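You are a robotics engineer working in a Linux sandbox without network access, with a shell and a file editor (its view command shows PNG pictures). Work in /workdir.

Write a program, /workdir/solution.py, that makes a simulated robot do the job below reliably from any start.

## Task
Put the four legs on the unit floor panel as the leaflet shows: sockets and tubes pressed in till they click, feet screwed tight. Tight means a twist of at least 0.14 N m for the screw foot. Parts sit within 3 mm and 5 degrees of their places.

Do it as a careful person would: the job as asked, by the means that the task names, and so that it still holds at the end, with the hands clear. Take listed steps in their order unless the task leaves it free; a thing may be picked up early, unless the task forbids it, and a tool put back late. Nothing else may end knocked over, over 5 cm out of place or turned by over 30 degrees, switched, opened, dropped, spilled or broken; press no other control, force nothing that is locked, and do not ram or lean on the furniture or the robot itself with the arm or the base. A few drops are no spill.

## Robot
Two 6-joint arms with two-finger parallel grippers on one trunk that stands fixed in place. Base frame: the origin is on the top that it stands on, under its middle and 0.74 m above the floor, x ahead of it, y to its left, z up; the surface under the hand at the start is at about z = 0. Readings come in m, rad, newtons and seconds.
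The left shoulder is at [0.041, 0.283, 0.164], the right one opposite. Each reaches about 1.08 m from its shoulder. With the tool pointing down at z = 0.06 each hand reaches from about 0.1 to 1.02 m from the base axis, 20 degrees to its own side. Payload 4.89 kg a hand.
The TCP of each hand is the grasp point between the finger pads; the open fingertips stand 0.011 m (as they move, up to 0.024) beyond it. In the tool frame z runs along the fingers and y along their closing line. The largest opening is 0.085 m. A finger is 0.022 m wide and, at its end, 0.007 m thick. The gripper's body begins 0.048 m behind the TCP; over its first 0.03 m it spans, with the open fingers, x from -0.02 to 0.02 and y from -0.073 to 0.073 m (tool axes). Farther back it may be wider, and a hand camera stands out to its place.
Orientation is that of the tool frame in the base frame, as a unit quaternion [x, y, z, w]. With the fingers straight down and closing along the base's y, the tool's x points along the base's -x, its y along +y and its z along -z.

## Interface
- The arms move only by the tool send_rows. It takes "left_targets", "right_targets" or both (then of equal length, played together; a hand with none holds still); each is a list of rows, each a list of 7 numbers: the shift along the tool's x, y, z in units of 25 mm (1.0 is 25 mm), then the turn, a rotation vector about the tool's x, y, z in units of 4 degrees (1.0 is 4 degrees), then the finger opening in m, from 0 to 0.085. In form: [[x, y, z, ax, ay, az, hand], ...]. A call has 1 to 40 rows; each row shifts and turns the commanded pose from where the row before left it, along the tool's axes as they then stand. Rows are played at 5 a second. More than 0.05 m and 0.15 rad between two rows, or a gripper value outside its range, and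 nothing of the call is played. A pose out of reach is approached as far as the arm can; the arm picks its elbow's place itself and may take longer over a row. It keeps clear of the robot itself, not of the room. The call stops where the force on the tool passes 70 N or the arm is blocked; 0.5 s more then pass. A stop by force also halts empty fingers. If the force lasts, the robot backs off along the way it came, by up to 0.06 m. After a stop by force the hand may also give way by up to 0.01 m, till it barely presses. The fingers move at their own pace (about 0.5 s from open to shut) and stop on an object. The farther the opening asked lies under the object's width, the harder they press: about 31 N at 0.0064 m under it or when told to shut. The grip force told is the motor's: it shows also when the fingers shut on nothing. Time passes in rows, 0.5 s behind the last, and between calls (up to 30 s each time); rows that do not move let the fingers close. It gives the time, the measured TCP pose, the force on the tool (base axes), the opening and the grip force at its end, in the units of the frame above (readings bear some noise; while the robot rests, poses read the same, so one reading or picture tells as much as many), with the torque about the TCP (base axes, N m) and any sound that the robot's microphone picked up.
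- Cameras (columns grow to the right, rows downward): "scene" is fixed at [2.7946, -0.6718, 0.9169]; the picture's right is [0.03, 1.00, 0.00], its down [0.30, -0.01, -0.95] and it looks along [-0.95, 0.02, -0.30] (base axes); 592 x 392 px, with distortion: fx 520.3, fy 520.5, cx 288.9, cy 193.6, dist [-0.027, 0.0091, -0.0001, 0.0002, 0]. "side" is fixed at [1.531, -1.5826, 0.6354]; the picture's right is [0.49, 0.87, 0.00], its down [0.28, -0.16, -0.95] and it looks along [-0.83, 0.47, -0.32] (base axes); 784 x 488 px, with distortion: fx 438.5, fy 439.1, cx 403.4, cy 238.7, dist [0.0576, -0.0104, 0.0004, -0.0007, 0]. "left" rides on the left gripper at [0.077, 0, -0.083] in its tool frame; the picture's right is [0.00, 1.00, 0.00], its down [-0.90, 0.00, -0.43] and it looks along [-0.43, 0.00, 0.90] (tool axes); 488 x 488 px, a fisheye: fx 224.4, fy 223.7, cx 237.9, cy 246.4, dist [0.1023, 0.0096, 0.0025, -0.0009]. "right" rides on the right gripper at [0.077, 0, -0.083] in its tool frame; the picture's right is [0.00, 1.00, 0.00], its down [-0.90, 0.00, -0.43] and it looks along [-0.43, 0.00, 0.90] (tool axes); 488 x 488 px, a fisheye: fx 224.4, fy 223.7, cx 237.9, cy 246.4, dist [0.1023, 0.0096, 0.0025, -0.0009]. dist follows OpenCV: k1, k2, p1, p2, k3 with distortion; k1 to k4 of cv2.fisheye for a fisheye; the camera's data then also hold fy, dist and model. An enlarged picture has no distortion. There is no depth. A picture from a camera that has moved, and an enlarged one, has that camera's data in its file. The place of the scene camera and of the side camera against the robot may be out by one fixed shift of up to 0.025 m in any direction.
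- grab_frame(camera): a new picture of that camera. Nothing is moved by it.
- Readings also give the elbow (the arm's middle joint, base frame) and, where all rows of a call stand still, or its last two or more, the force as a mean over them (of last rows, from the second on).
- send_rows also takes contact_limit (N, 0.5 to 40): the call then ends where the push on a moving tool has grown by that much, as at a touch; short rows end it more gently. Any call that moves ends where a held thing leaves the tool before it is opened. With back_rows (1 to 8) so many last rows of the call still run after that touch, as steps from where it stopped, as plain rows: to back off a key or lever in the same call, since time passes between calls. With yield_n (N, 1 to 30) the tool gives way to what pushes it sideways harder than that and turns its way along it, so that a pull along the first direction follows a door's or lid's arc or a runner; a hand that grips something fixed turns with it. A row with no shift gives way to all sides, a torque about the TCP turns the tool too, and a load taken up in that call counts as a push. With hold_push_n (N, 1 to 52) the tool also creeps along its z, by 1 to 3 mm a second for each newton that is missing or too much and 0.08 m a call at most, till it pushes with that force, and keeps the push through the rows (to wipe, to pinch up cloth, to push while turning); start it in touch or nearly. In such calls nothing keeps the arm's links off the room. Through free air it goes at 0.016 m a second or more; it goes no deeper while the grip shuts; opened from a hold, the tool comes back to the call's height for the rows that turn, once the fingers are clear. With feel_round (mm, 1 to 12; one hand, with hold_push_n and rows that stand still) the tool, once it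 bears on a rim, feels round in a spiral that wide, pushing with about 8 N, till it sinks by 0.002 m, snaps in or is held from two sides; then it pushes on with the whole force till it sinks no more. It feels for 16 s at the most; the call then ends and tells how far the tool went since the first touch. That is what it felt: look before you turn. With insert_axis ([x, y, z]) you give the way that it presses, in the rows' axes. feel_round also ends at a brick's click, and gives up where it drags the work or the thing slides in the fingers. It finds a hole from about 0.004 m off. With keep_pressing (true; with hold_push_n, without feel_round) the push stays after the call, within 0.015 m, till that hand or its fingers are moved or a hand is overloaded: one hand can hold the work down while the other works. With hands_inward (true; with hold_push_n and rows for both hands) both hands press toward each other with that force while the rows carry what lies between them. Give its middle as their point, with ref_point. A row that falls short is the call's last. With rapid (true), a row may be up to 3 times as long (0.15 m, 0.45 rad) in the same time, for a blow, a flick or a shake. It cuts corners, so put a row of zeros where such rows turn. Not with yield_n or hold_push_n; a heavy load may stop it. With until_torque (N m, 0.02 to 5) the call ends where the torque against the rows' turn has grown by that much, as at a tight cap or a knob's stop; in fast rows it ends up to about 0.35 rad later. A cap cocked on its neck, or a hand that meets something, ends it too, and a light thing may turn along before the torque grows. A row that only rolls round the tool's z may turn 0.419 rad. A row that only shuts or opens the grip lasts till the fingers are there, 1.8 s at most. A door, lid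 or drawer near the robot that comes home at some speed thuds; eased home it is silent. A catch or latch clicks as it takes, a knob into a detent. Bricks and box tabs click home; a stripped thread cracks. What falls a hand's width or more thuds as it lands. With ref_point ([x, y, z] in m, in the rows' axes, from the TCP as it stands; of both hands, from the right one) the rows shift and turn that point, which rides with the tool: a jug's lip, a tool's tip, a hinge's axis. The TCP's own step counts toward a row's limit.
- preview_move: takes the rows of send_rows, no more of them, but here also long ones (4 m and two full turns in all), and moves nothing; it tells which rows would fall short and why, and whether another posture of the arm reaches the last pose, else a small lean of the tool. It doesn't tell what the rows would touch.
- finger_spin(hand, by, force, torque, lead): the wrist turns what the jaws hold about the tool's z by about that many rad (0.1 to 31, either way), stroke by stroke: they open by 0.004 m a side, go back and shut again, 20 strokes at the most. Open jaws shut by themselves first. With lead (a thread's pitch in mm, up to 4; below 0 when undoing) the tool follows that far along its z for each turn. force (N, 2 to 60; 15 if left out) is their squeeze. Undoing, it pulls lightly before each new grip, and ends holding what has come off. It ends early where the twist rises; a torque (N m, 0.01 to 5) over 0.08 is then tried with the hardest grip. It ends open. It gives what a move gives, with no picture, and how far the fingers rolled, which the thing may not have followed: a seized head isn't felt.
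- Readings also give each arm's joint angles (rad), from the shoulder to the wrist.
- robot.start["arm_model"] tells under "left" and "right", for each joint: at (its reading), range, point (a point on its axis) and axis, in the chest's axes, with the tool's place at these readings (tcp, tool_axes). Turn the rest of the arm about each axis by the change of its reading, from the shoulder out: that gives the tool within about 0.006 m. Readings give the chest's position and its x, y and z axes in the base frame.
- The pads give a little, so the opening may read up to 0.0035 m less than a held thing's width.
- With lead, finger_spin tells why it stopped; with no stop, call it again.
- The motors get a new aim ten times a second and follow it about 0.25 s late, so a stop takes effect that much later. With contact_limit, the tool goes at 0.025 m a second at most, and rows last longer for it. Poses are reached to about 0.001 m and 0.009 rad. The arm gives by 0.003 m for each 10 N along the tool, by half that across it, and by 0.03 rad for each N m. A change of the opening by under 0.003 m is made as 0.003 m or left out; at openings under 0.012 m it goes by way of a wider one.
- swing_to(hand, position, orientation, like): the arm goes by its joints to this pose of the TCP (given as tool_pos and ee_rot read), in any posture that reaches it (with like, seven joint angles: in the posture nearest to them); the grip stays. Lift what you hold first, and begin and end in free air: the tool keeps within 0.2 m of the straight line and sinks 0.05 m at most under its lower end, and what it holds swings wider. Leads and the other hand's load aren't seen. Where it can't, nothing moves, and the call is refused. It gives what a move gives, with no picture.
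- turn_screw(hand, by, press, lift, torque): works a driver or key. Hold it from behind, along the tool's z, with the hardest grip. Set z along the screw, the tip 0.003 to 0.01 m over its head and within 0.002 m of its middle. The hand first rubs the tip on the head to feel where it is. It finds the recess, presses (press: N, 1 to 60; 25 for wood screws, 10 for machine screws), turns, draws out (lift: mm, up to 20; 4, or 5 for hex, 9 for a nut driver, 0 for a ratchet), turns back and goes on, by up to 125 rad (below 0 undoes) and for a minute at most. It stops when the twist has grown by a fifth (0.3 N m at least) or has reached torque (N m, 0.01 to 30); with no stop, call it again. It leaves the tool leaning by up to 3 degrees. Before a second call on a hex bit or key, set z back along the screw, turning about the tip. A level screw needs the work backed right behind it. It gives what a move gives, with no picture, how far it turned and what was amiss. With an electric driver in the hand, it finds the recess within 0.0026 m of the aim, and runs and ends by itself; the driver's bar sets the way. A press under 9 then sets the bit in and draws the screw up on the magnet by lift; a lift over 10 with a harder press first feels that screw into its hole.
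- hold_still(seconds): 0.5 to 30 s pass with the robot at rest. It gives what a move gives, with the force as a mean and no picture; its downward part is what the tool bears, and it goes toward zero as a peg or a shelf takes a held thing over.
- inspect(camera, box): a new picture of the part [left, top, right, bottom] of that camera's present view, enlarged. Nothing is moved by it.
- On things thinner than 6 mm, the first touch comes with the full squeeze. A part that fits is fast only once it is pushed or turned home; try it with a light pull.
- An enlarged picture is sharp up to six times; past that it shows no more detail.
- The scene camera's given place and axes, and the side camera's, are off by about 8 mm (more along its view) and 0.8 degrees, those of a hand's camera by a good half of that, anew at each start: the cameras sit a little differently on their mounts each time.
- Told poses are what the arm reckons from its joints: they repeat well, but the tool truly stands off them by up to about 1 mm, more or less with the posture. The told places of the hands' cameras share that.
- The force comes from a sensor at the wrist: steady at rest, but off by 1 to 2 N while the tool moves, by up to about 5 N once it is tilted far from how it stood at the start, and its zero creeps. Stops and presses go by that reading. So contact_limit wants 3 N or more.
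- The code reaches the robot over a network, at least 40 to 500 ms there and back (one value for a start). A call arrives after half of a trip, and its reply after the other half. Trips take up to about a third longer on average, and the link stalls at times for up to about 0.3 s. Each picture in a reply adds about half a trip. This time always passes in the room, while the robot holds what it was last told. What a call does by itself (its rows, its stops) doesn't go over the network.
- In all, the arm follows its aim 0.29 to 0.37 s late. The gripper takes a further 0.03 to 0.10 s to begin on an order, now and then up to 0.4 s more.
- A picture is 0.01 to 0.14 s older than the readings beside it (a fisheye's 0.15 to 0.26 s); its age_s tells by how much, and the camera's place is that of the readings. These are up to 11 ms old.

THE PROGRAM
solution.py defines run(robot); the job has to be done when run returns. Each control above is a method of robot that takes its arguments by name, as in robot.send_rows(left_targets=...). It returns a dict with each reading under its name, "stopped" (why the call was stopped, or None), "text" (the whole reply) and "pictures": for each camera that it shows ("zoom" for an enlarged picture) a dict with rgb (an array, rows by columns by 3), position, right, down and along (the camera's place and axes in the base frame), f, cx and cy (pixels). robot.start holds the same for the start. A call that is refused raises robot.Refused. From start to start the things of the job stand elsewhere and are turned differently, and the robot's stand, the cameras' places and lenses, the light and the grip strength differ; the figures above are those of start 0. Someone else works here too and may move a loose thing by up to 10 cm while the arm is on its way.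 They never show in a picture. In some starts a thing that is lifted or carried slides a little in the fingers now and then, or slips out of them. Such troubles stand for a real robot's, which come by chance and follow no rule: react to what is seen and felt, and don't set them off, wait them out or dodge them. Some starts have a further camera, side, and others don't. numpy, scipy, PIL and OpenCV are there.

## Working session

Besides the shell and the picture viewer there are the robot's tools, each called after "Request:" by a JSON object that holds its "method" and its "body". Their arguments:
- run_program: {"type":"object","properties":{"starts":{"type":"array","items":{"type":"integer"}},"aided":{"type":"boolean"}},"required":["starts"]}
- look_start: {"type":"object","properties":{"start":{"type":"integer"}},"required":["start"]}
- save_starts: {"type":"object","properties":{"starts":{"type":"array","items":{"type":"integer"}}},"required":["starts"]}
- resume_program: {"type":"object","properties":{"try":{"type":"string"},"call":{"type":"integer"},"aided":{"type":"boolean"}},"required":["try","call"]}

Start 0 reads:
time_s: 0.0
left_tool_pos: [0.5729, 0.2141, 0.2979]
left_ee_rot: [0.0, 1.0, 0.0, 0.0]
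left_force: [0.0, 0.0, 0.0]
left_ft_torque: [0.0, 0.0, 0.0]
left_gripper_width: 0.0851
left_grip_force: 0.1
left_joint angles: [0.136, 0.11, 0.0, 1.58, 1.691, 1.571, 0.138]
left_elbow: [0.105, 0.4069, 0.5858]
right_tool_pos: [0.5289, -0.1878, 0.3377]
right_ee_rot: [0.0, 1.0, 0.0, 0.0]
right_force: [0.0, 0.0, 0.0]
right_ft_torque: [0.0, 0.0, 0.0]
right_gripper_width: 0.0851
right_grip_force: 0.1
right_joint angles: [0.201, 0.033, 0.0, 1.562, 1.593, 1.571, 0.201]
right_elbow: [0.0719, -0.4101, 0.589]
chest position: [0.0, -0.0, 0.164]
chest axes: [[1.0, 0.0, 0.0], [0.0, 1.0, 0.0], [0.0, 0.0, 1.0]]
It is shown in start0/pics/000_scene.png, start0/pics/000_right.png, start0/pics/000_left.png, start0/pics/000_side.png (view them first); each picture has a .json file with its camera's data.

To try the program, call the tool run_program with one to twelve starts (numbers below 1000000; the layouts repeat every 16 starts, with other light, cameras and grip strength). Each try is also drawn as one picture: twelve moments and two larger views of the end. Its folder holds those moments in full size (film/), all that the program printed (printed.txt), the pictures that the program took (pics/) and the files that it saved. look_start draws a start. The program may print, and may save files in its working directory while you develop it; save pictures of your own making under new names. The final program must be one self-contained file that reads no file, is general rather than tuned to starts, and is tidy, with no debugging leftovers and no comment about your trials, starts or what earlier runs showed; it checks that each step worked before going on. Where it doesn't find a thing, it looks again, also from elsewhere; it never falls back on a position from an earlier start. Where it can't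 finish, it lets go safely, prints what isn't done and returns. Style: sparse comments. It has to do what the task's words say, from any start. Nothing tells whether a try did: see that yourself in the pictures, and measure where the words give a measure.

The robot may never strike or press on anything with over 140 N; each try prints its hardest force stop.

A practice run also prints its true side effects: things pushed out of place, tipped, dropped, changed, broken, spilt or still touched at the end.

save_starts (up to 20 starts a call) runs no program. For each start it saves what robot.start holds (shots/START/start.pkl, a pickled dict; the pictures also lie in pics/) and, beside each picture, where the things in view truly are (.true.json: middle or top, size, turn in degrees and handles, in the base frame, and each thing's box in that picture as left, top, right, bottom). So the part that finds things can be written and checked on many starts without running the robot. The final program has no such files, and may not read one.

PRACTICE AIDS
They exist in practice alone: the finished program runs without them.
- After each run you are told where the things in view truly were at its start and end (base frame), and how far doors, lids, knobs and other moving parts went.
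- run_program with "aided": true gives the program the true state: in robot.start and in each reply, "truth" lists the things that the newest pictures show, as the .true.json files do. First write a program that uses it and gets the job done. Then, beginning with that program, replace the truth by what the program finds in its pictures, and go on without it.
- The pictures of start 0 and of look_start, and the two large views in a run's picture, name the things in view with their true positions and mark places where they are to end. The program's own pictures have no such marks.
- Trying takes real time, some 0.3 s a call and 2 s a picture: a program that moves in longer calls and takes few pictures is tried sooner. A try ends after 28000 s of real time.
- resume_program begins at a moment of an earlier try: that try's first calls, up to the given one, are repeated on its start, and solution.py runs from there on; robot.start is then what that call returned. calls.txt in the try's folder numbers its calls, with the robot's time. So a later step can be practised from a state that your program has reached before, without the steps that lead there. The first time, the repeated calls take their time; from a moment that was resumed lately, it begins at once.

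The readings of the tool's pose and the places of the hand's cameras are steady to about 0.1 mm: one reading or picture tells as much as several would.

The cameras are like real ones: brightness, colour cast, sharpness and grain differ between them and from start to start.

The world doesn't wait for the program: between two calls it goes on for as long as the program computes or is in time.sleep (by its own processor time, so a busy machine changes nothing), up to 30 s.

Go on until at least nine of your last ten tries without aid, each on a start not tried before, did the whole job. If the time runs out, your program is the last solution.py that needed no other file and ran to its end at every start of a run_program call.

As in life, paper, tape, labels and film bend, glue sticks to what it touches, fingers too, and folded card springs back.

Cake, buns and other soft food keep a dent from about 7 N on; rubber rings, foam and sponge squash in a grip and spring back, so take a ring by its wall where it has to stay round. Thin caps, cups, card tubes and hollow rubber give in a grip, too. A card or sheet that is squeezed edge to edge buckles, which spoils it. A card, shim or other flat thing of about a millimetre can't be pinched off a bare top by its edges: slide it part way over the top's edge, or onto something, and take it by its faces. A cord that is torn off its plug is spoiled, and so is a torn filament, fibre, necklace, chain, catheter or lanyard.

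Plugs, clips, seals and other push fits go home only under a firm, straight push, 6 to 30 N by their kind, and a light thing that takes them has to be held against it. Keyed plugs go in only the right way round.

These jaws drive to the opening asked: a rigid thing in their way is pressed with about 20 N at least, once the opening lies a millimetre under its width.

```bash
cd /workdir; ls -laR . | head -50; cat start0/pics/*.json; nproc; free -g; python3 -V
```

```text
.:
total 16
drwxr-xr-x  4 agent agent 4096 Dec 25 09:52 .
drwxr-xr-x 22 root  root  4096 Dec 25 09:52 ..
drwxr-xr-x  2 agent agent 4096 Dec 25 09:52 pics
drwxr-xr-x  3 agent agent 4096 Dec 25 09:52 start0

./pics:
total 8
drwxr-xr-x 2 agent agent 4096 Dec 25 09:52 .
drwxr-xr-x 4 agent agent 4096 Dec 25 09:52 ..

./start0:
total 12
drwxr-xr-x 3 agent agent 4096 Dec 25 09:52 .
drwxr-xr-x 4 agent agent 4096 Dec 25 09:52 ..
drwxr-xr-x 2 agent agent 4096 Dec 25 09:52 pics

./start0/pics:
total 1612
drwxr-xr-x 2 agent agent   4096 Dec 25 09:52 .
drwxr-xr-x 3 agent agent   4096 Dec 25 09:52 ..
-rw-r--r-- 1 agent agent    271 Jan  1  1970 000_left.json
-rw-r--r-- 1 agent agent 324006 Jan  1  1970 000_left.png
-rw-r--r-- 1 agent agent    271 Jan  1  1970 000_right.json
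-rw-r--r-- 1 agent agent 351971 Jan  1  1970 000_right.png
-rw-r--r-- 1 agent agent    276 Jan  1  1970 000_scene.json
-rw-r--r-- 1 agent agent 379269 Jan  1  1970 000_scene.png
-rw-r--r-- 1 agent agent    275 Jan  1  1970 000_side.json
-rw-r--r-- 1 agent agent 562761 Jan  1  1970 000_side.png
{"position": [0.496, 0.2148, 0.3805], "right": [-0.0006, 1.0, -0.0001], "down": [0.9031, 0.0006, 0.4296], "along": [0.4296, 0.0002, -0.9031], "f": 224.4, "cx": 237.9, "cy": 246.4, "fy": 223.7, "dist": [0.1023, 0.0096, 0.0025, -0.0009], "model": "fisheye", "age_s": 0.237}{"position": [0.4516, -0.188, 0.4211], "right": [0.0007, 1.0, 0.0007], "down": [0.9031, -0.0009, 0.4295], "along": [0.4295, 0.0003, -0.9031], "f": 224.4, "cx": 237.9, "cy": 246.4, "fy": 223.7, "dist": [0.1023, 0.0096, 0.0025, -0.0009], "model": "fisheye", "age_s": 0.235}{"position": [2.7946, -0.6718, 0.9169], "right": [0.0261, 0.9997, 0.0], "down": [0.3004, -0.0078, -0.9538], "along": [-0.9535, 0.0249, -0.3005], "f": 520.3, "cx": 288.9, "cy": 193.6, "fy": 520.5, "dist": [-0.027, 0.0091, -0.0001, 0.0002, 0], "model": "radial", "age_s": 0.101}{"position": [1.531, -1.5826, 0.6354], "right": [0.4903, 0.8715, 0.0], "down": [0.276, -0.1553, -0.9485], "along": [-0.8267, 0.4651, -0.3166], "f": 438.5, "cx": 403.4, "cy": 238.7, "fy": 439.1, "dist": [0.0576, -0.0104, 0.0004, -0.0007, 0], "model": "radial", "age_s": 0.098}2
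               total        used        free      shared  buff/cache   available
Mem:               3           0           3           0           0           3
Swap:              0           0           0
Python 3.13.15
```

View /workdir/start0/pics/000_scene.png

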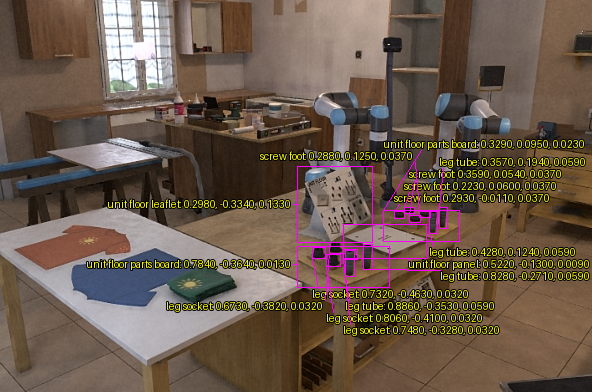

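View /workdir/start0/pics/000_right.png

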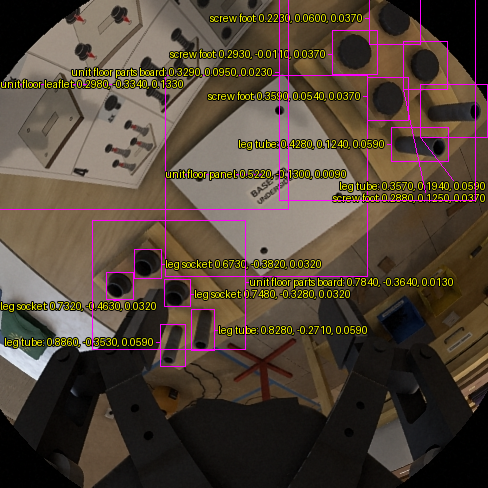

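View /workdir/start0/pics/000_left.png

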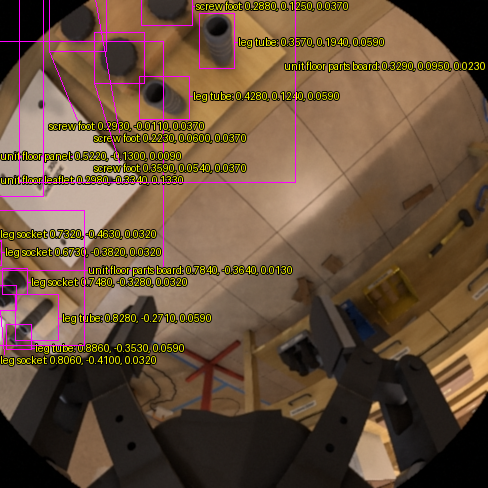

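View /workdir/start0/pics/000_side.png

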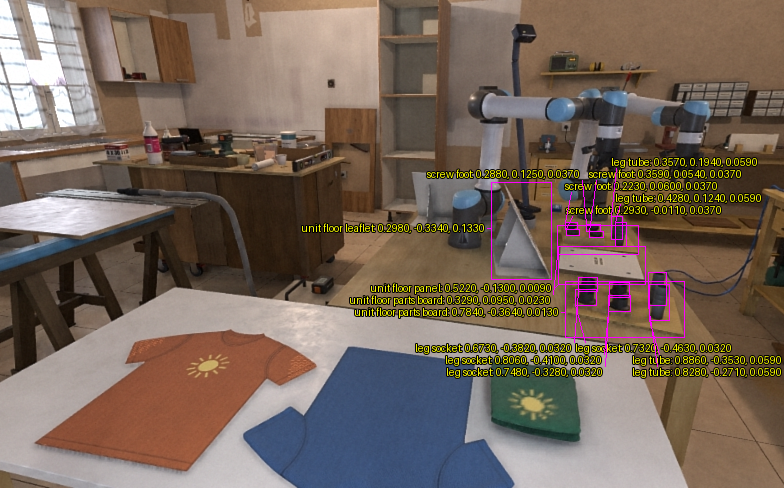

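Request:
{"method": "save_starts", "body": {"starts": [0,1,2,3,4,5,6,7,8,9,10,11,12,13,14,15]}}

```text
shots/0: start.pkl, pics/000_scene.true.json, pics/000_right.true.json, pics/000_left.true.json, pics/000_side.true.json
shots/1: start.pkl, pics/000_scene.true.json, pics/000_right.true.json, pics/000_left.true.json, pics/000_side.true.json
shots/2: start.pkl, pics/000_scene.true.json, pics/000_right.true.json, pics/000_left.true.json, pics/000_side.true.json
shots/3: start.pkl, pics/000_scene.true.json, pics/000_right.true.json, pics/000_left.true.json, pics/000_side.true.json
shots/4: start.pkl, pics/000_scene.true.json, pics/000_right.true.json, pics/000_left.true.json, pics/000_side.true.json
shots/5: start.pkl, pics/000_scene.true.json, pics/000_right.true.json, pics/000_left.true.json, pics/000_side.true.json
shots/6: start.pkl, pics/000_scene.true.json, pics/000_right.true.json, pics/000_left.true.json, pics/000_side.true.json
shots/7: start.pkl, pics/000_scene.true.json, pics/000_right.true.json, pics/000_left.true.json, pics/000_side.true.json
shots/8: start.pkl, pics/000_scene.true.json, pics/000_right.true.json, pics/000_left.true.json, pics/000_side.true.json
shots/9: start.pkl, pics/000_scene.true.json, pics/000_right.true.json, pics/000_left.true.json, pics/000_side.true.json
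shots/10: start.pkl, pics/000_scene.true.json, pics/000_right.true.json, pics/000_left.true.json, pics/000_side.true.json
shots/11: start.pkl, pics/000_scene.true.json, pics/000_right.true.json, pics/000_left.true.json, pics/000_side.true.json
shots/12: start.pkl, pics/000_scene.true.json, pics/000_right.true.json, pics/000_left.true.json, pics/000_side.true.json
shots/13: start.pkl, pics/000_scene.true.json, pics/000_right.true.json, pics/000_left.true.json, pics/000_side.true.json
shots/14: start.pkl, pics/000_scene.true.json, pics/000_right.true.json, pics/000_left.true.json, pics/000_side.true.json
shots/15: start.pkl, pics/000_scene.true.json, pics/000_right.true.json, pics/000_left.true.json, pics/000_side.true.json
```

```bash
cd /workdir; ls shots/0 shots/0/pics; cat shots/0/pics/000_scene.true.json; echo; python3 -c "
import pickle
d=pickle.load(open('shots/0/start.pkl','rb'))
for k,v in d.items():
    if k=='pictures':
        for c,p in v.items(): print(c,{a:(b if a!='rgb' else b.shape) for a,b in p.items()})
    else: print(k,':',v)
"; pip list 2>/dev/null
```

```text
shots/0:
pics
start.pkl

shots/0/pics:
000_left.json
000_left.png
000_left.true.json
000_right.json
000_right.png
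000_right.true.json
000_scene.json
000_scene.png
000_scene.true.json
000_side.json
000_side.png
000_side.true.json
{"time_s": 0.0, "things": [{"name": "unit floor panel", "centre": [0.522, -0.13, 0.009], "size": [0.264, 0.282, 0.018], "yaw": 129.0, "tilt": 0, "foot_top_z": [0.0, 0.018], "box": [343, 224, 426, 258]}, {"name": "leg socket", "centre": [0.732, -0.463, 0.032], "size": [0.058, 0.058, 0.042], "yaw": 126.0, "tilt": 0, "foot_top_z": [0.011, 0.053], "box": [312, 247, 325, 258]}, {"name": "leg tube", "centre": [0.886, -0.353, 0.059], "size": [0.032, 0.03, 0.1], "yaw": 126.0, "tilt": 0, "foot_top_z": [0.009, 0.109], "box": [345, 250, 354, 276]}, {"name": "screw foot", "centre": [0.293, -0.011, 0.037], "size": [0.054, 0.054, 0.048], "yaw": 135.0, "tilt": 0, "foot_top_z": [0.013, 0.061], "box": [394, 211, 404, 218]}, {"name": "leg socket", "centre": [0.673, -0.382, 0.032], "size": [0.058, 0.058, 0.042], "yaw": 126.0, "tilt": 0, "foot_top_z": [0.011, 0.053], "box": [329, 242, 343, 253]}, {"name": "leg tube", "centre": [0.428, 0.124, 0.059], "size": [0.032, 0.03, 0.1], "yaw": 135.0, "tilt": 0, "foot_top_z": [0.009, 0.109], "box": [429, 211, 437, 233]}, {"name": "screw foot", "centre": [0.223, 0.06, 0.037], "size": [0.054, 0.054, 0.048], "yaw": 135.0, "tilt": 0, "foot_top_z": [0.013, 0.061], "box": [404, 207, 414, 213]}, {"name": "leg socket", "centre": [0.806, -0.41, 0.032], "size": [0.058, 0.058, 0.042], "yaw": 126.0, "tilt": 0, "foot_top_z": [0.011, 0.053], "box": [326, 254, 340, 266]}, {"name": "leg tube", "centre": [0.828, -0.271, 0.059], "size": [0.032, 0.03, 0.1], "yaw": 126.0, "tilt": 0, "foot_top_z": [0.009, 0.109], "box": [363, 244, 372, 269]}, {"name": "screw foot", "centre": [0.359, 0.054, 0.037], "size": [0.054, 0.054, 0.048], "yaw": 135.0, "tilt": 0, "foot_top_z":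 [0.013, 0.061], "box": [409, 215, 420, 222]}, {"name": "leg socket", "centre": [0.748, -0.328, 0.032], "size": [0.058, 0.058, 0.042], "yaw": 126.0, "tilt": 0, "foot_top_z": [0.011, 0.053], "box": [343, 249, 357, 259]}, {"name": "leg tube", "centre": [0.357, 0.194, 0.059], "size": [0.032, 0.03, 0.1], "yaw": 135.0, "tilt": 0, "foot_top_z": [0.009, 0.109], "box": [439, 207, 447, 228]}, {"name": "screw foot", "centre": [0.288, 0.125, 0.037], "size": [0.054, 0.054, 0.048], "yaw": 135.0, "tilt": 0, "foot_top_z": [0.013, 0.061], "box": [419, 211, 430, 217]}, {"name": "unit floor leaflet", "centre": [0.298, -0.334, 0.133], "size": [0.42, 0.193, 0.265], "yaw": 142.0, "tilt": 0, "foot_top_z": [0.0, 0.265], "box": [297, 166, 372, 242]}, {"name": "unit floor parts board", "centre": [0.329, 0.095, 0.023], "size": [0.25, 0.3, 0.045], "yaw": 135.0, "tilt": 0, "foot_top_z": [0.0, 0.045], "box": [383, 210, 459, 241]}, {"name": "unit floor parts board", "centre": [0.784, -0.364, 0.013], "size": [0.25, 0.3, 0.025], "yaw": 126.0, "tilt": 0, "foot_top_z": [0.0, 0.025], "box": [297, 246, 389, 287]}]}
stopped : None
text : time_s: 0.0
left_tool_pos: [0.5729, 0.2141, 0.2979]
left_ee_rot: [0.0, 1.0, 0.0, 0.0]
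left_force: [0.0, 0.0, 0.0]
left_ft_torque: [0.0, 0.0, 0.0]
left_gripper_width: 0.0851
left_grip_force: 0.1
left_joint angles: [0.136, 0.11, 0.0, 1.58, 1.691, 1.571, 0.138]
left_elbow: [0.105, 0.4069, 0.5858]
right_tool_pos: [0.5289, -0.1878, 0.3377]
right_ee_rot: [0.0, 1.0, 0.0, 0.0]
right_force: [0.0, 0.0, 0.0]
right_ft_torque: [0.0, 0.0, 0.0]
right_gripper_width: 0.0851
right_grip_force: 0.1
right_joint angles: [0.201, 0.033, 0.0, 1.562, 1.593, 1.571, 0.201]
right_elbow: [0.0719, -0.4101, 0.589]
chest position: [0.0, -0.0, 0.164]
chest axes: [[1.0, 0.0, 0.0], [0.0, 1.0, 0.0], [0.0, 0.0, 1.0]]
time_s : 0.0
left_tool_pos : [0.5729, 0.2141, 0.2979]
left_ee_rot : [0.0, 1.0, 0.0, 0.0]
left_force : [0.0, 0.0, 0.0]
left_ft_torque : [0.0, 0.0, 0.0]
left_gripper_width : 0.0851
left_grip_force : 0.1
left_joint angles : [0.136, 0.11, 0.0, 1.58, 1.691, 1.571, 0.138]
left_elbow : [0.105, 0.4069, 0.5858]
right_tool_pos : [0.5289, -0.1878, 0.3377]
right_ee_rot : [0.0, 1.0, 0.0, 0.0]
right_force : [0.0, 0.0, 0.0]
right_ft_torque : [0.0, 0.0, 0.0]
right_gripper_width : 0.0851
right_grip_force : 0.1
right_joint angles : [0.201, 0.033, 0.0, 1.562, 1.593, 1.571, 0.201]
right_elbow : [0.0719, -0.4101, 0.589]
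chest position : [0.0, -0.0, 0.164]
chest axes : [[1.0, 0.0, 0.0], [0.0, 1.0, 0.0], [0.0, 0.0, 1.0]]
scene {'position': array([ 2.7946, -0.6718,  0.9169]), 'right': array([0.0261, 0.9997, 0.    ]), 'down': array([ 0.3004, -0.0078, -0.9538]), 'along': array([-0.9535,  0.0249, -0.3005]), 'f': 520.3, 'cx': 288.9, 'cy': 193.6, 'fy': 520.5, 'dist': array([-0.027 ,  0.0091, -0.0001,  0.0002,  0.    ]), 'model': 'radial', 'age_s': 0.101, 'rgb': (392, 592, 3)}
right {'position': array([ 0.4516, -0.188 ,  0.4211]), 'right': array([7.e-04, 1.e+00, 7.e-04]), 'down': array([ 9.031e-01, -9.000e-04,  4.295e-01]), 'along': array([ 4.295e-01,  3.000e-04, -9.031e-01]), 'f': 224.4, 'cx': 237.9, 'cy': 246.4, 'fy': 223.7, 'dist': array([ 0.1023,  0.0096,  0.0025, -0.0009]), 'model': 'fisheye', 'age_s': 0.235, 'rgb': (488, 488, 3)}
left {'position': array([0.496 , 0.2148, 0.3805]), 'right': array([-6.e-04,  1.e+00, -1.e-04]), 'down': array([9.031e-01, 6.000e-04, 4.296e-01]), 'along': array([ 4.296e-01,  2.000e-04, -9.031e-01]), 'f': 224.4, 'cx': 237.9, 'cy': 246.4, 'fy': 223.7, 'dist': array([ 0.1023,  0.0096,  0.0025, -0.0009]), 'model': 'fisheye', 'age_s': 0.237, 'rgb': (488, 488, 3)}
side {'position': array([ 1.531 , -1.5826,  0.6354]), 'right': array([0.4903, 0.8715, 0.    ]), 'down': array([ 0.276 , -0.1553, -0.9485]), 'along': array([-0.8267,  0.4651, -0.3166]), 'f': 438.5, 'cx': 403.4, 'cy': 238.7, 'fy': 439.1, 'dist': array([ 0.0576, -0.0104,  0.0004, -0.0007,  0.    ]), 'model': 'radial', 'age_s': 0.098, 'rgb': (488, 784, 3)}
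arm_model : {'left': {'at': [0.13683, 0.11048, 0.0, 1.57952, 1.69035, 1.57045, 0.13771], 'range': [[-2.96706, 2.96706], [-1.65806, 1.95477], [0.0, 0.0], [0.03491, 2.86234], [-1.15192, 4.76475], [-2.96706, 2.96706], [-3.05433, 3.05433]], 'point': [[0.06, 0.42, 0.0], [0.0412, 0.2833, 0.0], [0.0412, 0.2833, 0.0], [0.1055, 0.4067, 0.4224], [0.4911, 0.3536, 0.3758], [0.4737, 0.2278, 0.3758], [0.5728, 0.2141, 0.2758]], 'axis': [[0.0, 0.0, -1.0], [0.1364, 0.9907, 0.0], [0.0, 0.0, 0.0], [0.1364, 0.9907, 0.0], [-0.1364, -0.9907, 0.0], [0.9907, -0.1364, 0.0003], [-0.0003, 0.0003, 1.0]], 'slides': [False, False, False, False, False, False, False], 'tcp': [0.5729, 0.2141, 0.1338], 'tool_axes': [[-1.0, -0.0008, -0.0003], [-0.0008, 1.0, -0.0003], [0.0003, -0.0003, -1.0]]}, 'right': {'at': [0.20071, 0.03264, 0.0, 1.5612, 1.59418, 1.57045, 0.20124], 'range': [[-2.96706, 2.96706], [-1.65806, 1.95477], [0.0, 0.0], [0.03491, 2.86234], [-1.15192, 4.76475], [-2.96706, 2.96706], [-3.05433, 3.05433]], 'point': [[0.06, -0.42, 0.0], [0.0325, -0.2848, 0.0], [0.0325, -0.2848, 0.0], [0.0722, -0.4104, 0.4248], [0.4562, -0.3322, 0.4158], [0.4309, -0.2078, 0.4158], [0.5289, -0.1878, 0.3158]], 'axis': [[0.0, 0.0, 1.0], [-0.1994, 0.9799, 0.0], [0.0, 0.0, 0.0], [-0.1994, 0.9799, 0.0], [0.1994, -0.9799, 0.0], [-0.9799, -0.1994, -0.0003], [0.0002, 0.0005, -1.0]], 'slides': [False, False, False, False, False, False, False], 'tcp': [0.5289, -0.1877, 0.1738], 'tool_axes': [[-1.0, 0.0005, -0.0002], [0.0005, 1.0, 0.0005], [0.0002, 0.0005, -1.0]]}}
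```

```bash
cd /workdir; python3 -c "
import pickle,json,glob
for s in range(16):
    d=pickle.load(open(f'shots/{s}/start.pkl','rb'))
    print('==',s,d['left_tool_pos'],d['right_tool_pos'],d['chest position'],list(d['pictures']))
    T={}
    for f in glob.glob(f'shots/{s}/pics/*.true.json'):
        for t in json.load(open(f))['things']:
            T[(t['name'],tuple(t['centre']))]=t
    for k,t in sorted(T.items()):
        if 'unit' in k[0]: print('  ',t['name'],t['centre'],t['size'],t['yaw'])
    for n in ['leg socket','leg tube','screw foot']:
        L=[t for k,t in sorted(T.items()) if k[0]==n]
        print('  ',n,L[0]['size'],L[0]['foot_top_z'],[t['centre'][:2] for t in L])
"; python3 -c "
import cv2,scipy,numpy,PIL;print(cv2.__version__,scipy.__version__,numpy.__version__,PIL.__version__)
import pkgutil;print([m.name for m in pkgutil.iter_modules() if 'site-packages' in str(m.module_finder)])"
```

```text
== 0 [0.5729, 0.2141, 0.2979] [0.5289, -0.1878, 0.3377] [0.0, -0.0, 0.164] ['scene', 'right', 'left', 'side']
   unit floor leaflet [0.298, -0.334, 0.133] [0.42, 0.193, 0.265] 142.0
   unit floor panel [0.522, -0.13, 0.009] [0.264, 0.282, 0.018] 129.0
   unit floor parts board [0.329, 0.095, 0.023] [0.25, 0.3, 0.045] 135.0
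   unit floor parts board [0.784, -0.364, 0.013] [0.25, 0.3, 0.025] 126.0
   leg socket [0.058, 0.058, 0.042] [0.011, 0.053] [[0.673, -0.382], [0.732, -0.463], [0.748, -0.328], [0.806, -0.41]]
   leg tube [0.032, 0.03, 0.1] [0.009, 0.109] [[0.357, 0.194], [0.428, 0.124], [0.828, -0.271], [0.886, -0.353]]
   screw foot [0.054, 0.054, 0.048] [0.013, 0.061] [[0.223, 0.06], [0.288, 0.125], [0.293, -0.011], [0.359, 0.054]]
== 1 [0.6137, 0.31, 0.2867] [0.5468, -0.1238, 0.3326] [0.0, 0.0001, 0.164] ['scene', 'right', 'left', 'side']
   unit floor leaflet [0.315, -0.345, 0.133] [0.42, 0.193, 0.265] 122.0
   unit floor panel [0.496, -0.081, 0.009] [0.264, 0.282, 0.018] 130.0
   unit floor parts board [0.329, 0.166, 0.023] [0.25, 0.3, 0.045] 135.0
   unit floor parts board [0.756, -0.253, 0.013] [0.25, 0.3, 0.025] 133.0
   leg socket [0.058, 0.058, 0.042] [0.011, 0.053] [[0.649, -0.284], [0.716, -0.357], [0.716, -0.221], [0.784, -0.295]]
   leg tube [0.032, 0.03, 0.1] [0.009, 0.109] [[0.357, 0.265], [0.428, 0.194], [0.789, -0.155], [0.856, -0.229]]
   screw foot [0.054, 0.054, 0.048] [0.013, 0.061] [[0.223, 0.131], [0.288, 0.196], [0.293, 0.06], [0.359, 0.125]]
== 2 [0.5274, 0.192, 0.2769] [0.4821, -0.2863, 0.2957] [0.0001, -0.0, 0.1638] ['scene', 'right', 'left', 'side']
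   unit floor leaflet [0.332, -0.453, 0.133] [0.42, 0.193, 0.265] 133.0
   unit floor panel [0.502, -0.163, 0.009] [0.264, 0.282, 0.018] 147.0
   unit floor parts board [0.329, 0.095, 0.023] [0.25, 0.3, 0.045] 135.0
   unit floor parts board [0.771, -0.337, 0.013] [0.25, 0.3, 0.025] 132.0
   leg socket [0.058, 0.058, 0.042] [0.011, 0.053] [[0.664, -0.367], [0.731, -0.441], [0.732, -0.305], [0.799, -0.379]]
   leg tube [0.032, 0.03, 0.1] [0.009, 0.109] [[0.357, 0.194], [0.428, 0.124], [0.804, -0.239], [0.871, -0.313]]
   screw foot [0.054, 0.054, 0.048] [0.013, 0.061] [[0.223, 0.06], [0.288, 0.125], [0.293, -0.011], [0.359, 0.054]]
== 3 [0.5594, 0.3832, 0.3182] [0.5437, -0.138, 0.2834] [-0.0, -0.0001, 0.1641] ['scene', 'right', 'left', 'side']
   unit floor leaflet [0.301, -0.331, 0.133] [0.42, 0.193, 0.265] 120.0
   unit floor panel [0.512, -0.099, 0.009] [0.264, 0.282, 0.018] 137.0
   unit floor parts board [0.768, -0.263, 0.013] [0.25, 0.3, 0.025] 137.0
   leg socket [0.058, 0.058, 0.042] [0.011, 0.053] [[0.663, -0.301], [0.726, -0.234], [0.735, -0.37], [0.799, -0.303]]
   leg tube [0.032, 0.03, 0.1] [0.009, 0.109] [[0.357, 0.265], [0.428, 0.194], [0.793, -0.163], [0.866, -0.231]]
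   screw foot [0.054, 0.054, 0.048] [0.013, 0.061] [[0.223, 0.131], [0.288, 0.196], [0.293, 0.06], [0.359, 0.125]]
== 4 [0.5182, 0.3917, 0.2733] [0.5493, -0.1137, 0.273] [0.0, -0.0, 0.1639] ['scene', 'right', 'left', 'side']
   unit floor leaflet [0.297, -0.318, 0.133] [0.42, 0.193, 0.265] 120.0
   unit floor panel [0.55, -0.032, 0.009] [0.264, 0.282, 0.018] 133.0
   unit floor parts board [0.325, 0.173, 0.023] [0.25, 0.3, 0.045] 133.0
   unit floor parts board [0.778, -0.271, 0.013] [0.25, 0.3, 0.025] 133.0
   leg socket [0.058, 0.058, 0.042] [0.011, 0.053] [[0.671, -0.304], [0.738, -0.241], [0.74, -0.376], [0.807, -0.313]]
   leg tube [0.032, 0.03, 0.1] [0.009, 0.109] [[0.357, 0.271], [0.425, 0.197], [0.809, -0.173], [0.878, -0.246]]
   screw foot [0.054, 0.054, 0.048] [0.013, 0.061] [[0.218, 0.141], [0.285, 0.204], [0.286, 0.068], [0.353, 0.131]]
== 5 [0.5099, 0.3847, 0.2546] [0.5441, -0.1373, 0.3425] [-0.0001, -0.0001, 0.1637] ['scene', 'right', 'left', 'side']
   unit floor leaflet [0.306, -0.366, 0.133] [0.42, 0.193, 0.265] 121.0
   unit floor panel [0.508, -0.095, 0.009] [0.264, 0.282, 0.018] 140.0
   unit floor parts board [0.329, 0.166, 0.023] [0.25, 0.3, 0.045] 135.0
   unit floor parts board [0.768, -0.272, 0.013] [0.25, 0.3, 0.025] 135.0
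   leg socket [0.058, 0.058, 0.042] [0.011, 0.053] [[0.662, -0.307], [0.727, -0.242], [0.732, -0.378], [0.797, -0.313]]
   leg tube [0.032, 0.03, 0.1] [0.009, 0.109] [[0.357, 0.265], [0.428, 0.194], [0.796, -0.173], [0.867, -0.244]]
   screw foot [0.054, 0.054, 0.048] [0.013, 0.061] [[0.223, 0.131], [0.288, 0.196], [0.293, 0.06], [0.359, 0.125]]
== 6 [0.5713, 0.3546, 0.2558] [0.5493, -0.1145, 0.2621] [0.0, -0.0, 0.164] ['scene', 'right', 'left', 'side']
   unit floor leaflet [0.295, -0.324, 0.133] [0.42, 0.193, 0.265] 124.0
   unit floor panel [0.518, -0.094, 0.009] [0.264, 0.282, 0.018] 136.0
   unit floor parts board [0.345, 0.158, 0.023] [0.25, 0.3, 0.045] 139.0
   unit floor parts board [0.779, -0.277, 0.013] [0.25, 0.3, 0.025] 132.0
   leg socket [0.058, 0.058, 0.042] [0.011, 0.053] [[0.671, -0.307], [0.738, -0.381], [0.739, -0.245], [0.806, -0.319]]
   leg tube [0.032, 0.03, 0.1] [0.009, 0.109] [[0.366, 0.259], [0.442, 0.193], [0.812, -0.179], [0.879, -0.253]]
   screw foot [0.054, 0.054, 0.048] [0.013, 0.061] [[0.241, 0.116], [0.302, 0.185], [0.316, 0.05], [0.377, 0.119]]
== 7 [0.6131, 0.3583, 0.2449] [0.5406, -0.1496, 0.331] [0.0, -0.0, 0.164] ['scene', 'right', 'left', 'side']
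   unit floor leaflet [0.289, -0.32, 0.133] [0.42, 0.193, 0.265] 126.0
   unit floor panel [0.559, -0.057, 0.009] [0.264, 0.282, 0.018] 139.0
   unit floor parts board [0.329, 0.166, 0.023] [0.25, 0.3, 0.045] 135.0
   unit floor parts board [0.763, -0.262, 0.013] [0.25, 0.3, 0.025] 138.0
   leg socket [0.058, 0.058, 0.042] [0.011, 0.053] [[0.659, -0.302], [0.721, -0.234], [0.733, -0.37], [0.795, -0.302]]
   leg tube [0.032, 0.03, 0.1] [0.009, 0.109] [[0.357, 0.265], [0.428, 0.194], [0.787, -0.162], [0.861, -0.229]]
   screw foot [0.054, 0.054, 0.048] [0.013, 0.061] [[0.223, 0.131], [0.288, 0.196], [0.293, 0.06], [0.359, 0.125]]
== 8 [0.4989, 0.2564, 0.3207] [0.3825, -0.0667, 0.3391] [0.0001, -0.0001, 0.1641] ['scene', 'right', 'left', 'side']
   unit floor leaflet [0.254, -0.283, 0.133] [0.42, 0.193, 0.265] 140.0
   unit floor panel [0.543, -0.056, 0.009] [0.264, 0.282, 0.018] 134.0
   unit floor parts board [0.348, 0.151, 0.023] [0.25, 0.3, 0.045] 133.0
   leg socket [0.058, 0.058, 0.042] [0.011, 0.053] [[0.668, -0.314], [0.73, -0.246], [0.742, -0.381], [0.804, -0.313]]
   leg tube [0.032, 0.03, 0.1] [0.009, 0.109] [[0.379, 0.249], [0.448, 0.176], [0.795, -0.173], [0.87, -0.24]]
   screw foot [0.054, 0.054, 0.048] [0.013, 0.061] [[0.242, 0.118], [0.308, 0.181], [0.31, 0.046], [0.377, 0.109]]
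== 9 [0.4454, 0.4817, 0.2595] [0.4449, -0.432, 0.3425] [-0.0001, 0.0002, 0.164] ['scene', 'right', 'left', 'side']
   unit floor leaflet [0.29, -0.118, 0.133] [0.42, 0.193, 0.265] 152.0
   unit floor panel [0.521, 0.14, 0.009] [0.264, 0.282, 0.018] 140.0
   unit floor parts board [0.331, 0.383, 0.023] [0.25, 0.3, 0.045] 131.0
   leg socket [0.058, 0.058, 0.042] [0.011, 0.053] [[0.679, -0.107], [0.743, -0.184], [0.75, -0.049], [0.814, -0.126]]
   leg tube [0.032, 0.03, 0.1] [0.009, 0.109] [[0.366, 0.48], [0.432, 0.404], [0.826, 0.014], [0.89, -0.064]]
   screw foot [0.054, 0.054, 0.048] [0.013, 0.061] [[0.223, 0.355], [0.289, 0.279], [0.292, 0.415], [0.358, 0.34]]
== 10 [0.3884, 0.478, 0.2989] [0.4502, -0.4279, 0.2602] [-0.0001, 0.0002, 0.1639] ['scene', 'right', 'left', 'side']
   unit floor leaflet [0.328, -0.1, 0.133] [0.42, 0.193, 0.265] 150.0
   unit floor panel [0.56, 0.16, 0.009] [0.264, 0.282, 0.018] 135.0
   unit floor parts board [0.329, 0.378, 0.023] [0.25, 0.3, 0.045] 135.0
   leg socket [0.058, 0.058, 0.042] [0.011, 0.053] [[0.663, -0.087], [0.729, -0.022], [0.734, -0.158], [0.799, -0.094]]
   leg tube [0.032, 0.03, 0.1] [0.009, 0.109] [[0.357, 0.477], [0.428, 0.407], [0.799, 0.046], [0.869, -0.025]]
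   screw foot [0.054, 0.054, 0.048] [0.013, 0.061] [[0.223, 0.343], [0.288, 0.408], [0.293, 0.272], [0.359, 0.337]]
== 11 [0.6315, 0.2088, 0.3028] [0.3743, -0.629, 0.4287] [0.0, 0.0002, 0.164] ['scene', 'right', 'left', 'side']
   unit floor panel [0.759, -0.231, 0.009] [0.264, 0.282, 0.018] 81.0
   unit floor parts board [0.81, 0.071, 0.023] [0.25, 0.3, 0.045] 87.0
   leg socket [0.058, 0.058, 0.042] [0.011, 0.053] [[0.705, -0.527], [0.707, -0.627], [0.797, -0.525], [0.799, -0.625]]
   leg tube [0.032, 0.03, 0.1] [0.009, 0.109] [[0.895, -0.523], [0.897, -0.623], [0.897, 0.015], [0.903, 0.115]]
   screw foot [0.054, 0.054, 0.048] [0.013, 0.061] [[0.707, 0.027], [0.713, 0.126], [0.799, 0.021], [0.805, 0.121]]
== 12 [0.4592, 0.3819, 0.2498] [0.3762, -0.0959, 0.3417] [-0.0, -0.0001, 0.164] ['scene', 'right', 'left', 'side']
   unit floor leaflet [0.263, -0.3, 0.133] [0.42, 0.193, 0.265] 140.0
   unit floor panel [0.507, -0.05, 0.009] [0.264, 0.282, 0.018] 137.0
   unit floor parts board [0.318, 0.188, 0.023] [0.25, 0.3, 0.045] 136.0
   leg socket [0.058, 0.058, 0.042] [0.011, 0.053] [[0.628, -0.264], [0.695, -0.338], [0.697, -0.202], [0.764, -0.276]]
   leg tube [0.032, 0.03, 0.1] [0.009, 0.109] [[0.344, 0.287], [0.416, 0.218], [0.77, -0.137], [0.836, -0.211]]
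   screw foot [0.054, 0.054, 0.048] [0.013, 0.061] [[0.212, 0.151], [0.276, 0.217], [0.284, 0.081], [0.348, 0.148]]
== 13 [0.313, 0.7864, 0.2762] [0.4474, -0.4291, 0.2664] [-0.0, -0.0001, 0.1642] ['scene', 'right', 'left', 'side']
   unit floor leaflet [0.302, -0.075, 0.133] [0.42, 0.193, 0.265] 140.0
   unit floor panel [0.513, 0.179, 0.009] [0.264, 0.282, 0.018] 134.0
   leg socket [0.058, 0.058, 0.042] [0.011, 0.053] [[0.654, -0.015], [0.716, 0.053], [0.728, -0.082], [0.79, -0.014]]
   leg tube [0.032, 0.03, 0.1] [0.009, 0.109] [[0.372, 0.535], [0.441, 0.464], [0.782, 0.126], [0.856, 0.058]]
   screw foot [0.054, 0.054, 0.048] [0.013, 0.061] [[0.236, 0.403], [0.301, 0.467], [0.305, 0.331], [0.371, 0.395]]
== 14 [0.5307, 0.1827, 0.3217] [0.5506, -0.2809, 0.2818] [0.0, 0.0001, 0.1638] ['scene', 'right', 'left', 'side']
   unit floor leaflet [0.286, -0.357, 0.133] [0.42, 0.193, 0.265] 121.0
   unit floor panel [0.55, -0.099, 0.009] [0.264, 0.282, 0.018] 126.0
   unit floor parts board [0.325, 0.104, 0.023] [0.25, 0.3, 0.045] 138.0
   unit floor parts board [0.769, -0.339, 0.013] [0.25, 0.3, 0.025] 134.0
   leg socket [0.058, 0.058, 0.042] [0.011, 0.053] [[0.662, -0.371], [0.729, -0.308], [0.731, -0.444], [0.798, -0.38]]
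   leg tube [0.032, 0.03, 0.1] [0.009, 0.109] [[0.348, 0.205], [0.422, 0.137], [0.799, -0.24], [0.869, -0.313]]
   screw foot [0.054, 0.054, 0.048] [0.013, 0.061] [[0.221, 0.064], [0.282, 0.132], [0.294, -0.003], [0.356, 0.065]]
== 15 [0.4142, 0.4971, 0.31] [0.4366, -0.4391, 0.2947] [-0.0001, 0.0001, 0.1641] ['scene', 'right', 'left', 'side']
   unit floor leaflet [0.351, -0.135, 0.133] [0.42, 0.193, 0.265] 153.0
   unit floor panel [0.532, 0.145, 0.009] [0.264, 0.282, 0.018] 140.0
   unit floor parts board [0.324, 0.392, 0.023] [0.25, 0.3, 0.045] 135.0
   leg socket [0.058, 0.058, 0.042] [0.011, 0.053] [[0.656, -0.087], [0.717, -0.018], [0.731, -0.153], [0.792, -0.084]]
   leg tube [0.032, 0.03, 0.1] [0.009, 0.109] [[0.352, 0.491], [0.423, 0.42], [0.782, 0.056], [0.857, -0.011]]
   screw foot [0.054, 0.054, 0.048] [0.013, 0.061] [[0.218, 0.356], [0.283, 0.421], [0.289, 0.285], [0.354, 0.351]]
4.12.0 1.16.1 2.3.5 12.3.0
['OpenGL', 'PIL', 'absl', 'etils', 'fsspec', 'glfw', 'importlib_resources', 'mujoco', 'numpy', 'scipy', 'typing_extensions', 'zipp']
```

```bash
cd /workdir; mkdir -p v; python3 -c "
from PIL import Image
for k in range(2):
    im=Image.new('RGB',(488*4,488*4))
    for i in range(8):
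        s=k*8+i
        for j,c in enumerate(['right','left']):
            im.paste(Image.open(f'shots/{s}/pics/000_{c}.png'),(488*((i%2)*2+j),488*(i//2)))
    im.save(f'v/hands{k}.jpg',quality=88)
"
```

```text
(no output)
```

View /workdir/v/hands0.jpg

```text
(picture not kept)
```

View /workdir/v/hands1.jpg

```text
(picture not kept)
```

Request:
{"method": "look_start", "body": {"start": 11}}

```text
time_s: 0.0
left_tool_pos: [0.6315, 0.2088, 0.3028]
left_ee_rot: [0.0, 1.0, 0.0, 0.0]
left_force: [0.0, 0.0, 0.0]
left_ft_torque: [0.0, 0.0, 0.0]
left_gripper_width: 0.0853
left_grip_force: 0.0
left_joint angles: [0.133, 0.246, 0.0, 1.405, 1.651, 1.571, 0.131]
left_elbow: [0.162, 0.3989, 0.5761]
right_tool_pos: [0.3743, -0.629, 0.4287]
right_ee_rot: [0.0, 1.0, -0.001, 0.001]
right_force: [0.0, 0.0, 0.0]
right_ft_torque: [0.0, 0.0, 0.0]
right_gripper_width: 0.0853
right_grip_force: 0.1
right_joint angles: [-0.951, -0.302, 0.0, 1.613, 1.312, 1.571, -0.949]
right_elbow: [-0.0081, -0.3131, 0.5702]
chest position: [0.0, 0.0002, 0.164]
chest axes: [[1.0, 0.0004, 0.0], [-0.0004, 1.0, 0.0], [0.0, 0.0, 1.0]]
head pan, tilt: [-0.403, 0.819]
pictures: runs/002_start11/pics/000_scene.png, runs/002_start11/pics/000_right.png, runs/002_start11/pics/000_left.png, runs/002_start11/pics/000_side.png
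```

```bash
cd /workdir; python3 -c "
from PIL import Image
im=Image.new('RGB',(592*3,392*2+366*2))
for i,s in enumerate([1,9,11,13,8,15]):
    im.paste(Image.open(f'shots/{s}/pics/000_scene.png'),(592*(i%3),392*(i//3)))
    im.paste(Image.open(f'shots/{s}/pics/000_side.png').resize((588,366)),(592*(i%3),784+366*(i//3)))
im.save(f'v/scenes.jpg',quality=88)
"; for s in 0 1 2 9 11 13; do cat shots/$s/pics/000_scene.json; echo; cat shots/$s/pics/000_right.json; echo; done; ls runs
```

```text
{"position": [2.7946, -0.6718, 0.9169], "right": [0.0261, 0.9997, 0.0], "down": [0.3004, -0.0078, -0.9538], "along": [-0.9535, 0.0249, -0.3005], "f": 520.3, "cx": 288.9, "cy": 193.6, "fy": 520.5, "dist": [-0.027, 0.0091, -0.0001, 0.0002, 0], "model": "radial", "age_s": 0.101}
{"position": [0.4516, -0.188, 0.4211], "right": [0.0007, 1.0, 0.0007], "down": [0.9031, -0.0009, 0.4295], "along": [0.4295, 0.0003, -0.9031], "f": 224.4, "cx": 237.9, "cy": 246.4, "fy": 223.7, "dist": [0.1023, 0.0096, 0.0025, -0.0009], "model": "fisheye", "age_s": 0.235}
{"position": [0.037, 2.2749, 0.6415], "right": [-0.9992, 0.0407, 0.0], "down": [0.0082, 0.2021, -0.9793], "along": [-0.0399, -0.9785, -0.2023], "f": 520.3, "cx": 288.9, "cy": 193.6, "fy": 520.5, "dist": [-0.027, 0.0091, -0.0001, 0.0002, 0], "model": "radial", "age_s": 0.13}
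{"position": [0.4692, -0.1235, 0.4165], "right": [-0.0003, 1.0, -0.0016], "down": [0.903, 0.001, 0.4299], "along": [0.4299, -0.0013, -0.903], "f": 224.4, "cx": 237.9, "cy": 246.4, "fy": 223.7, "dist": [0.1023, 0.0096, 0.0025, -0.0009], "model": "fisheye", "age_s": 0.201}
{"position": [-0.0841, -0.0289, 0.8142], "right": [-0.3554, -0.9347, 0.0], "down": [-0.8241, 0.3134, -0.4718], "along": [0.441, -0.1677, -0.8817], "f": 235.4, "cx": 288.9, "cy": 193.6, "fy": 235.5, "dist": [-0.027, 0.0091, -0.0001, 0.0002, 0], "model": "radial", "age_s": 0.098}
{"position": [0.4057, -0.2867, 0.379], "right": [0.0019, 1.0, -0.0011], "down": [0.9031, -0.0013, 0.4296], "along": [0.4296, -0.0017, -0.9031], "f": 224.4, "cx": 237.9, "cy": 246.4, "fy": 223.7, "dist": [0.1023, 0.0096, 0.0025, -0.0009], "model": "fisheye", "age_s": 0.195}
{"position": [-0.068, 0.0228, 0.8272], "right": [0.2403, -0.9707, 0.0], "down": [-0.7795, -0.1929, -0.596], "along": [0.5786, 0.1432, -0.803], "f": 236.7, "cx": 288.9, "cy": 193.6, "fy": 236.8, "dist": [-0.027, 0.0091, -0.0001, 0.0002, 0], "model": "radial", "age_s": 0.021}
{"position": [0.3675, -0.4319, 0.4258], "right": [0.0009, 1.0, -0.0003], "down": [0.9029, -0.0007, 0.4299], "along": [0.4299, -0.0007, -0.9029], "f": 224.4, "cx": 237.9, "cy": 246.4, "fy": 223.7, "dist": [0.1023, 0.0096, 0.0025, -0.0009], "model": "fisheye", "age_s": 0.173}
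{"position": [-0.0643, -0.0407, 0.8385], "right": [-0.3912, -0.9203, 0.0], "down": [-0.6722, 0.2857, -0.683], "along": [0.6286, -0.2672, -0.7304], "f": 247.7, "cx": 288.9, "cy": 193.6, "fy": 247.8, "dist": [-0.027, 0.0091, -0.0001, 0.0002, 0], "model": "radial", "age_s": 0.031}
{"position": [0.2968, -0.6291, 0.5119], "right": [0.0007, 1.0, -0.002], "down": [0.9021, 0.0002, 0.4315], "along": [0.4315, -0.0021, -0.9021], "f": 224.4, "cx": 237.9, "cy": 246.4, "fy": 223.7, "dist": [0.1023, 0.0096, 0.0025, -0.0009], "model": "fisheye", "age_s": 0.225}
{"position": [-0.0542, 0.0213, 0.8441], "right": [0.1974, -0.9803, 0.0], "down": [-0.6788, -0.1367, -0.7215], "along": [0.7073, 0.1424, -0.6924], "f": 250.1, "cx": 288.9, "cy": 193.6, "fy": 250.2, "dist": [-0.027, 0.0091, -0.0001, 0.0002, 0], "model": "radial", "age_s": 0.026}
{"position": [0.3711, -0.4299, 0.3495], "right": [-0.0013, 1.0, 0.0042], "down": [0.9015, -0.0006, 0.4326], "along": [0.4326, 0.0044, -0.9015], "f": 224.4, "cx": 237.9, "cy": 246.4, "fy": 223.7, "dist": [0.1023, 0.0096, 0.0025, -0.0009], "model": "fisheye", "age_s": 0.197}
002_start11
```

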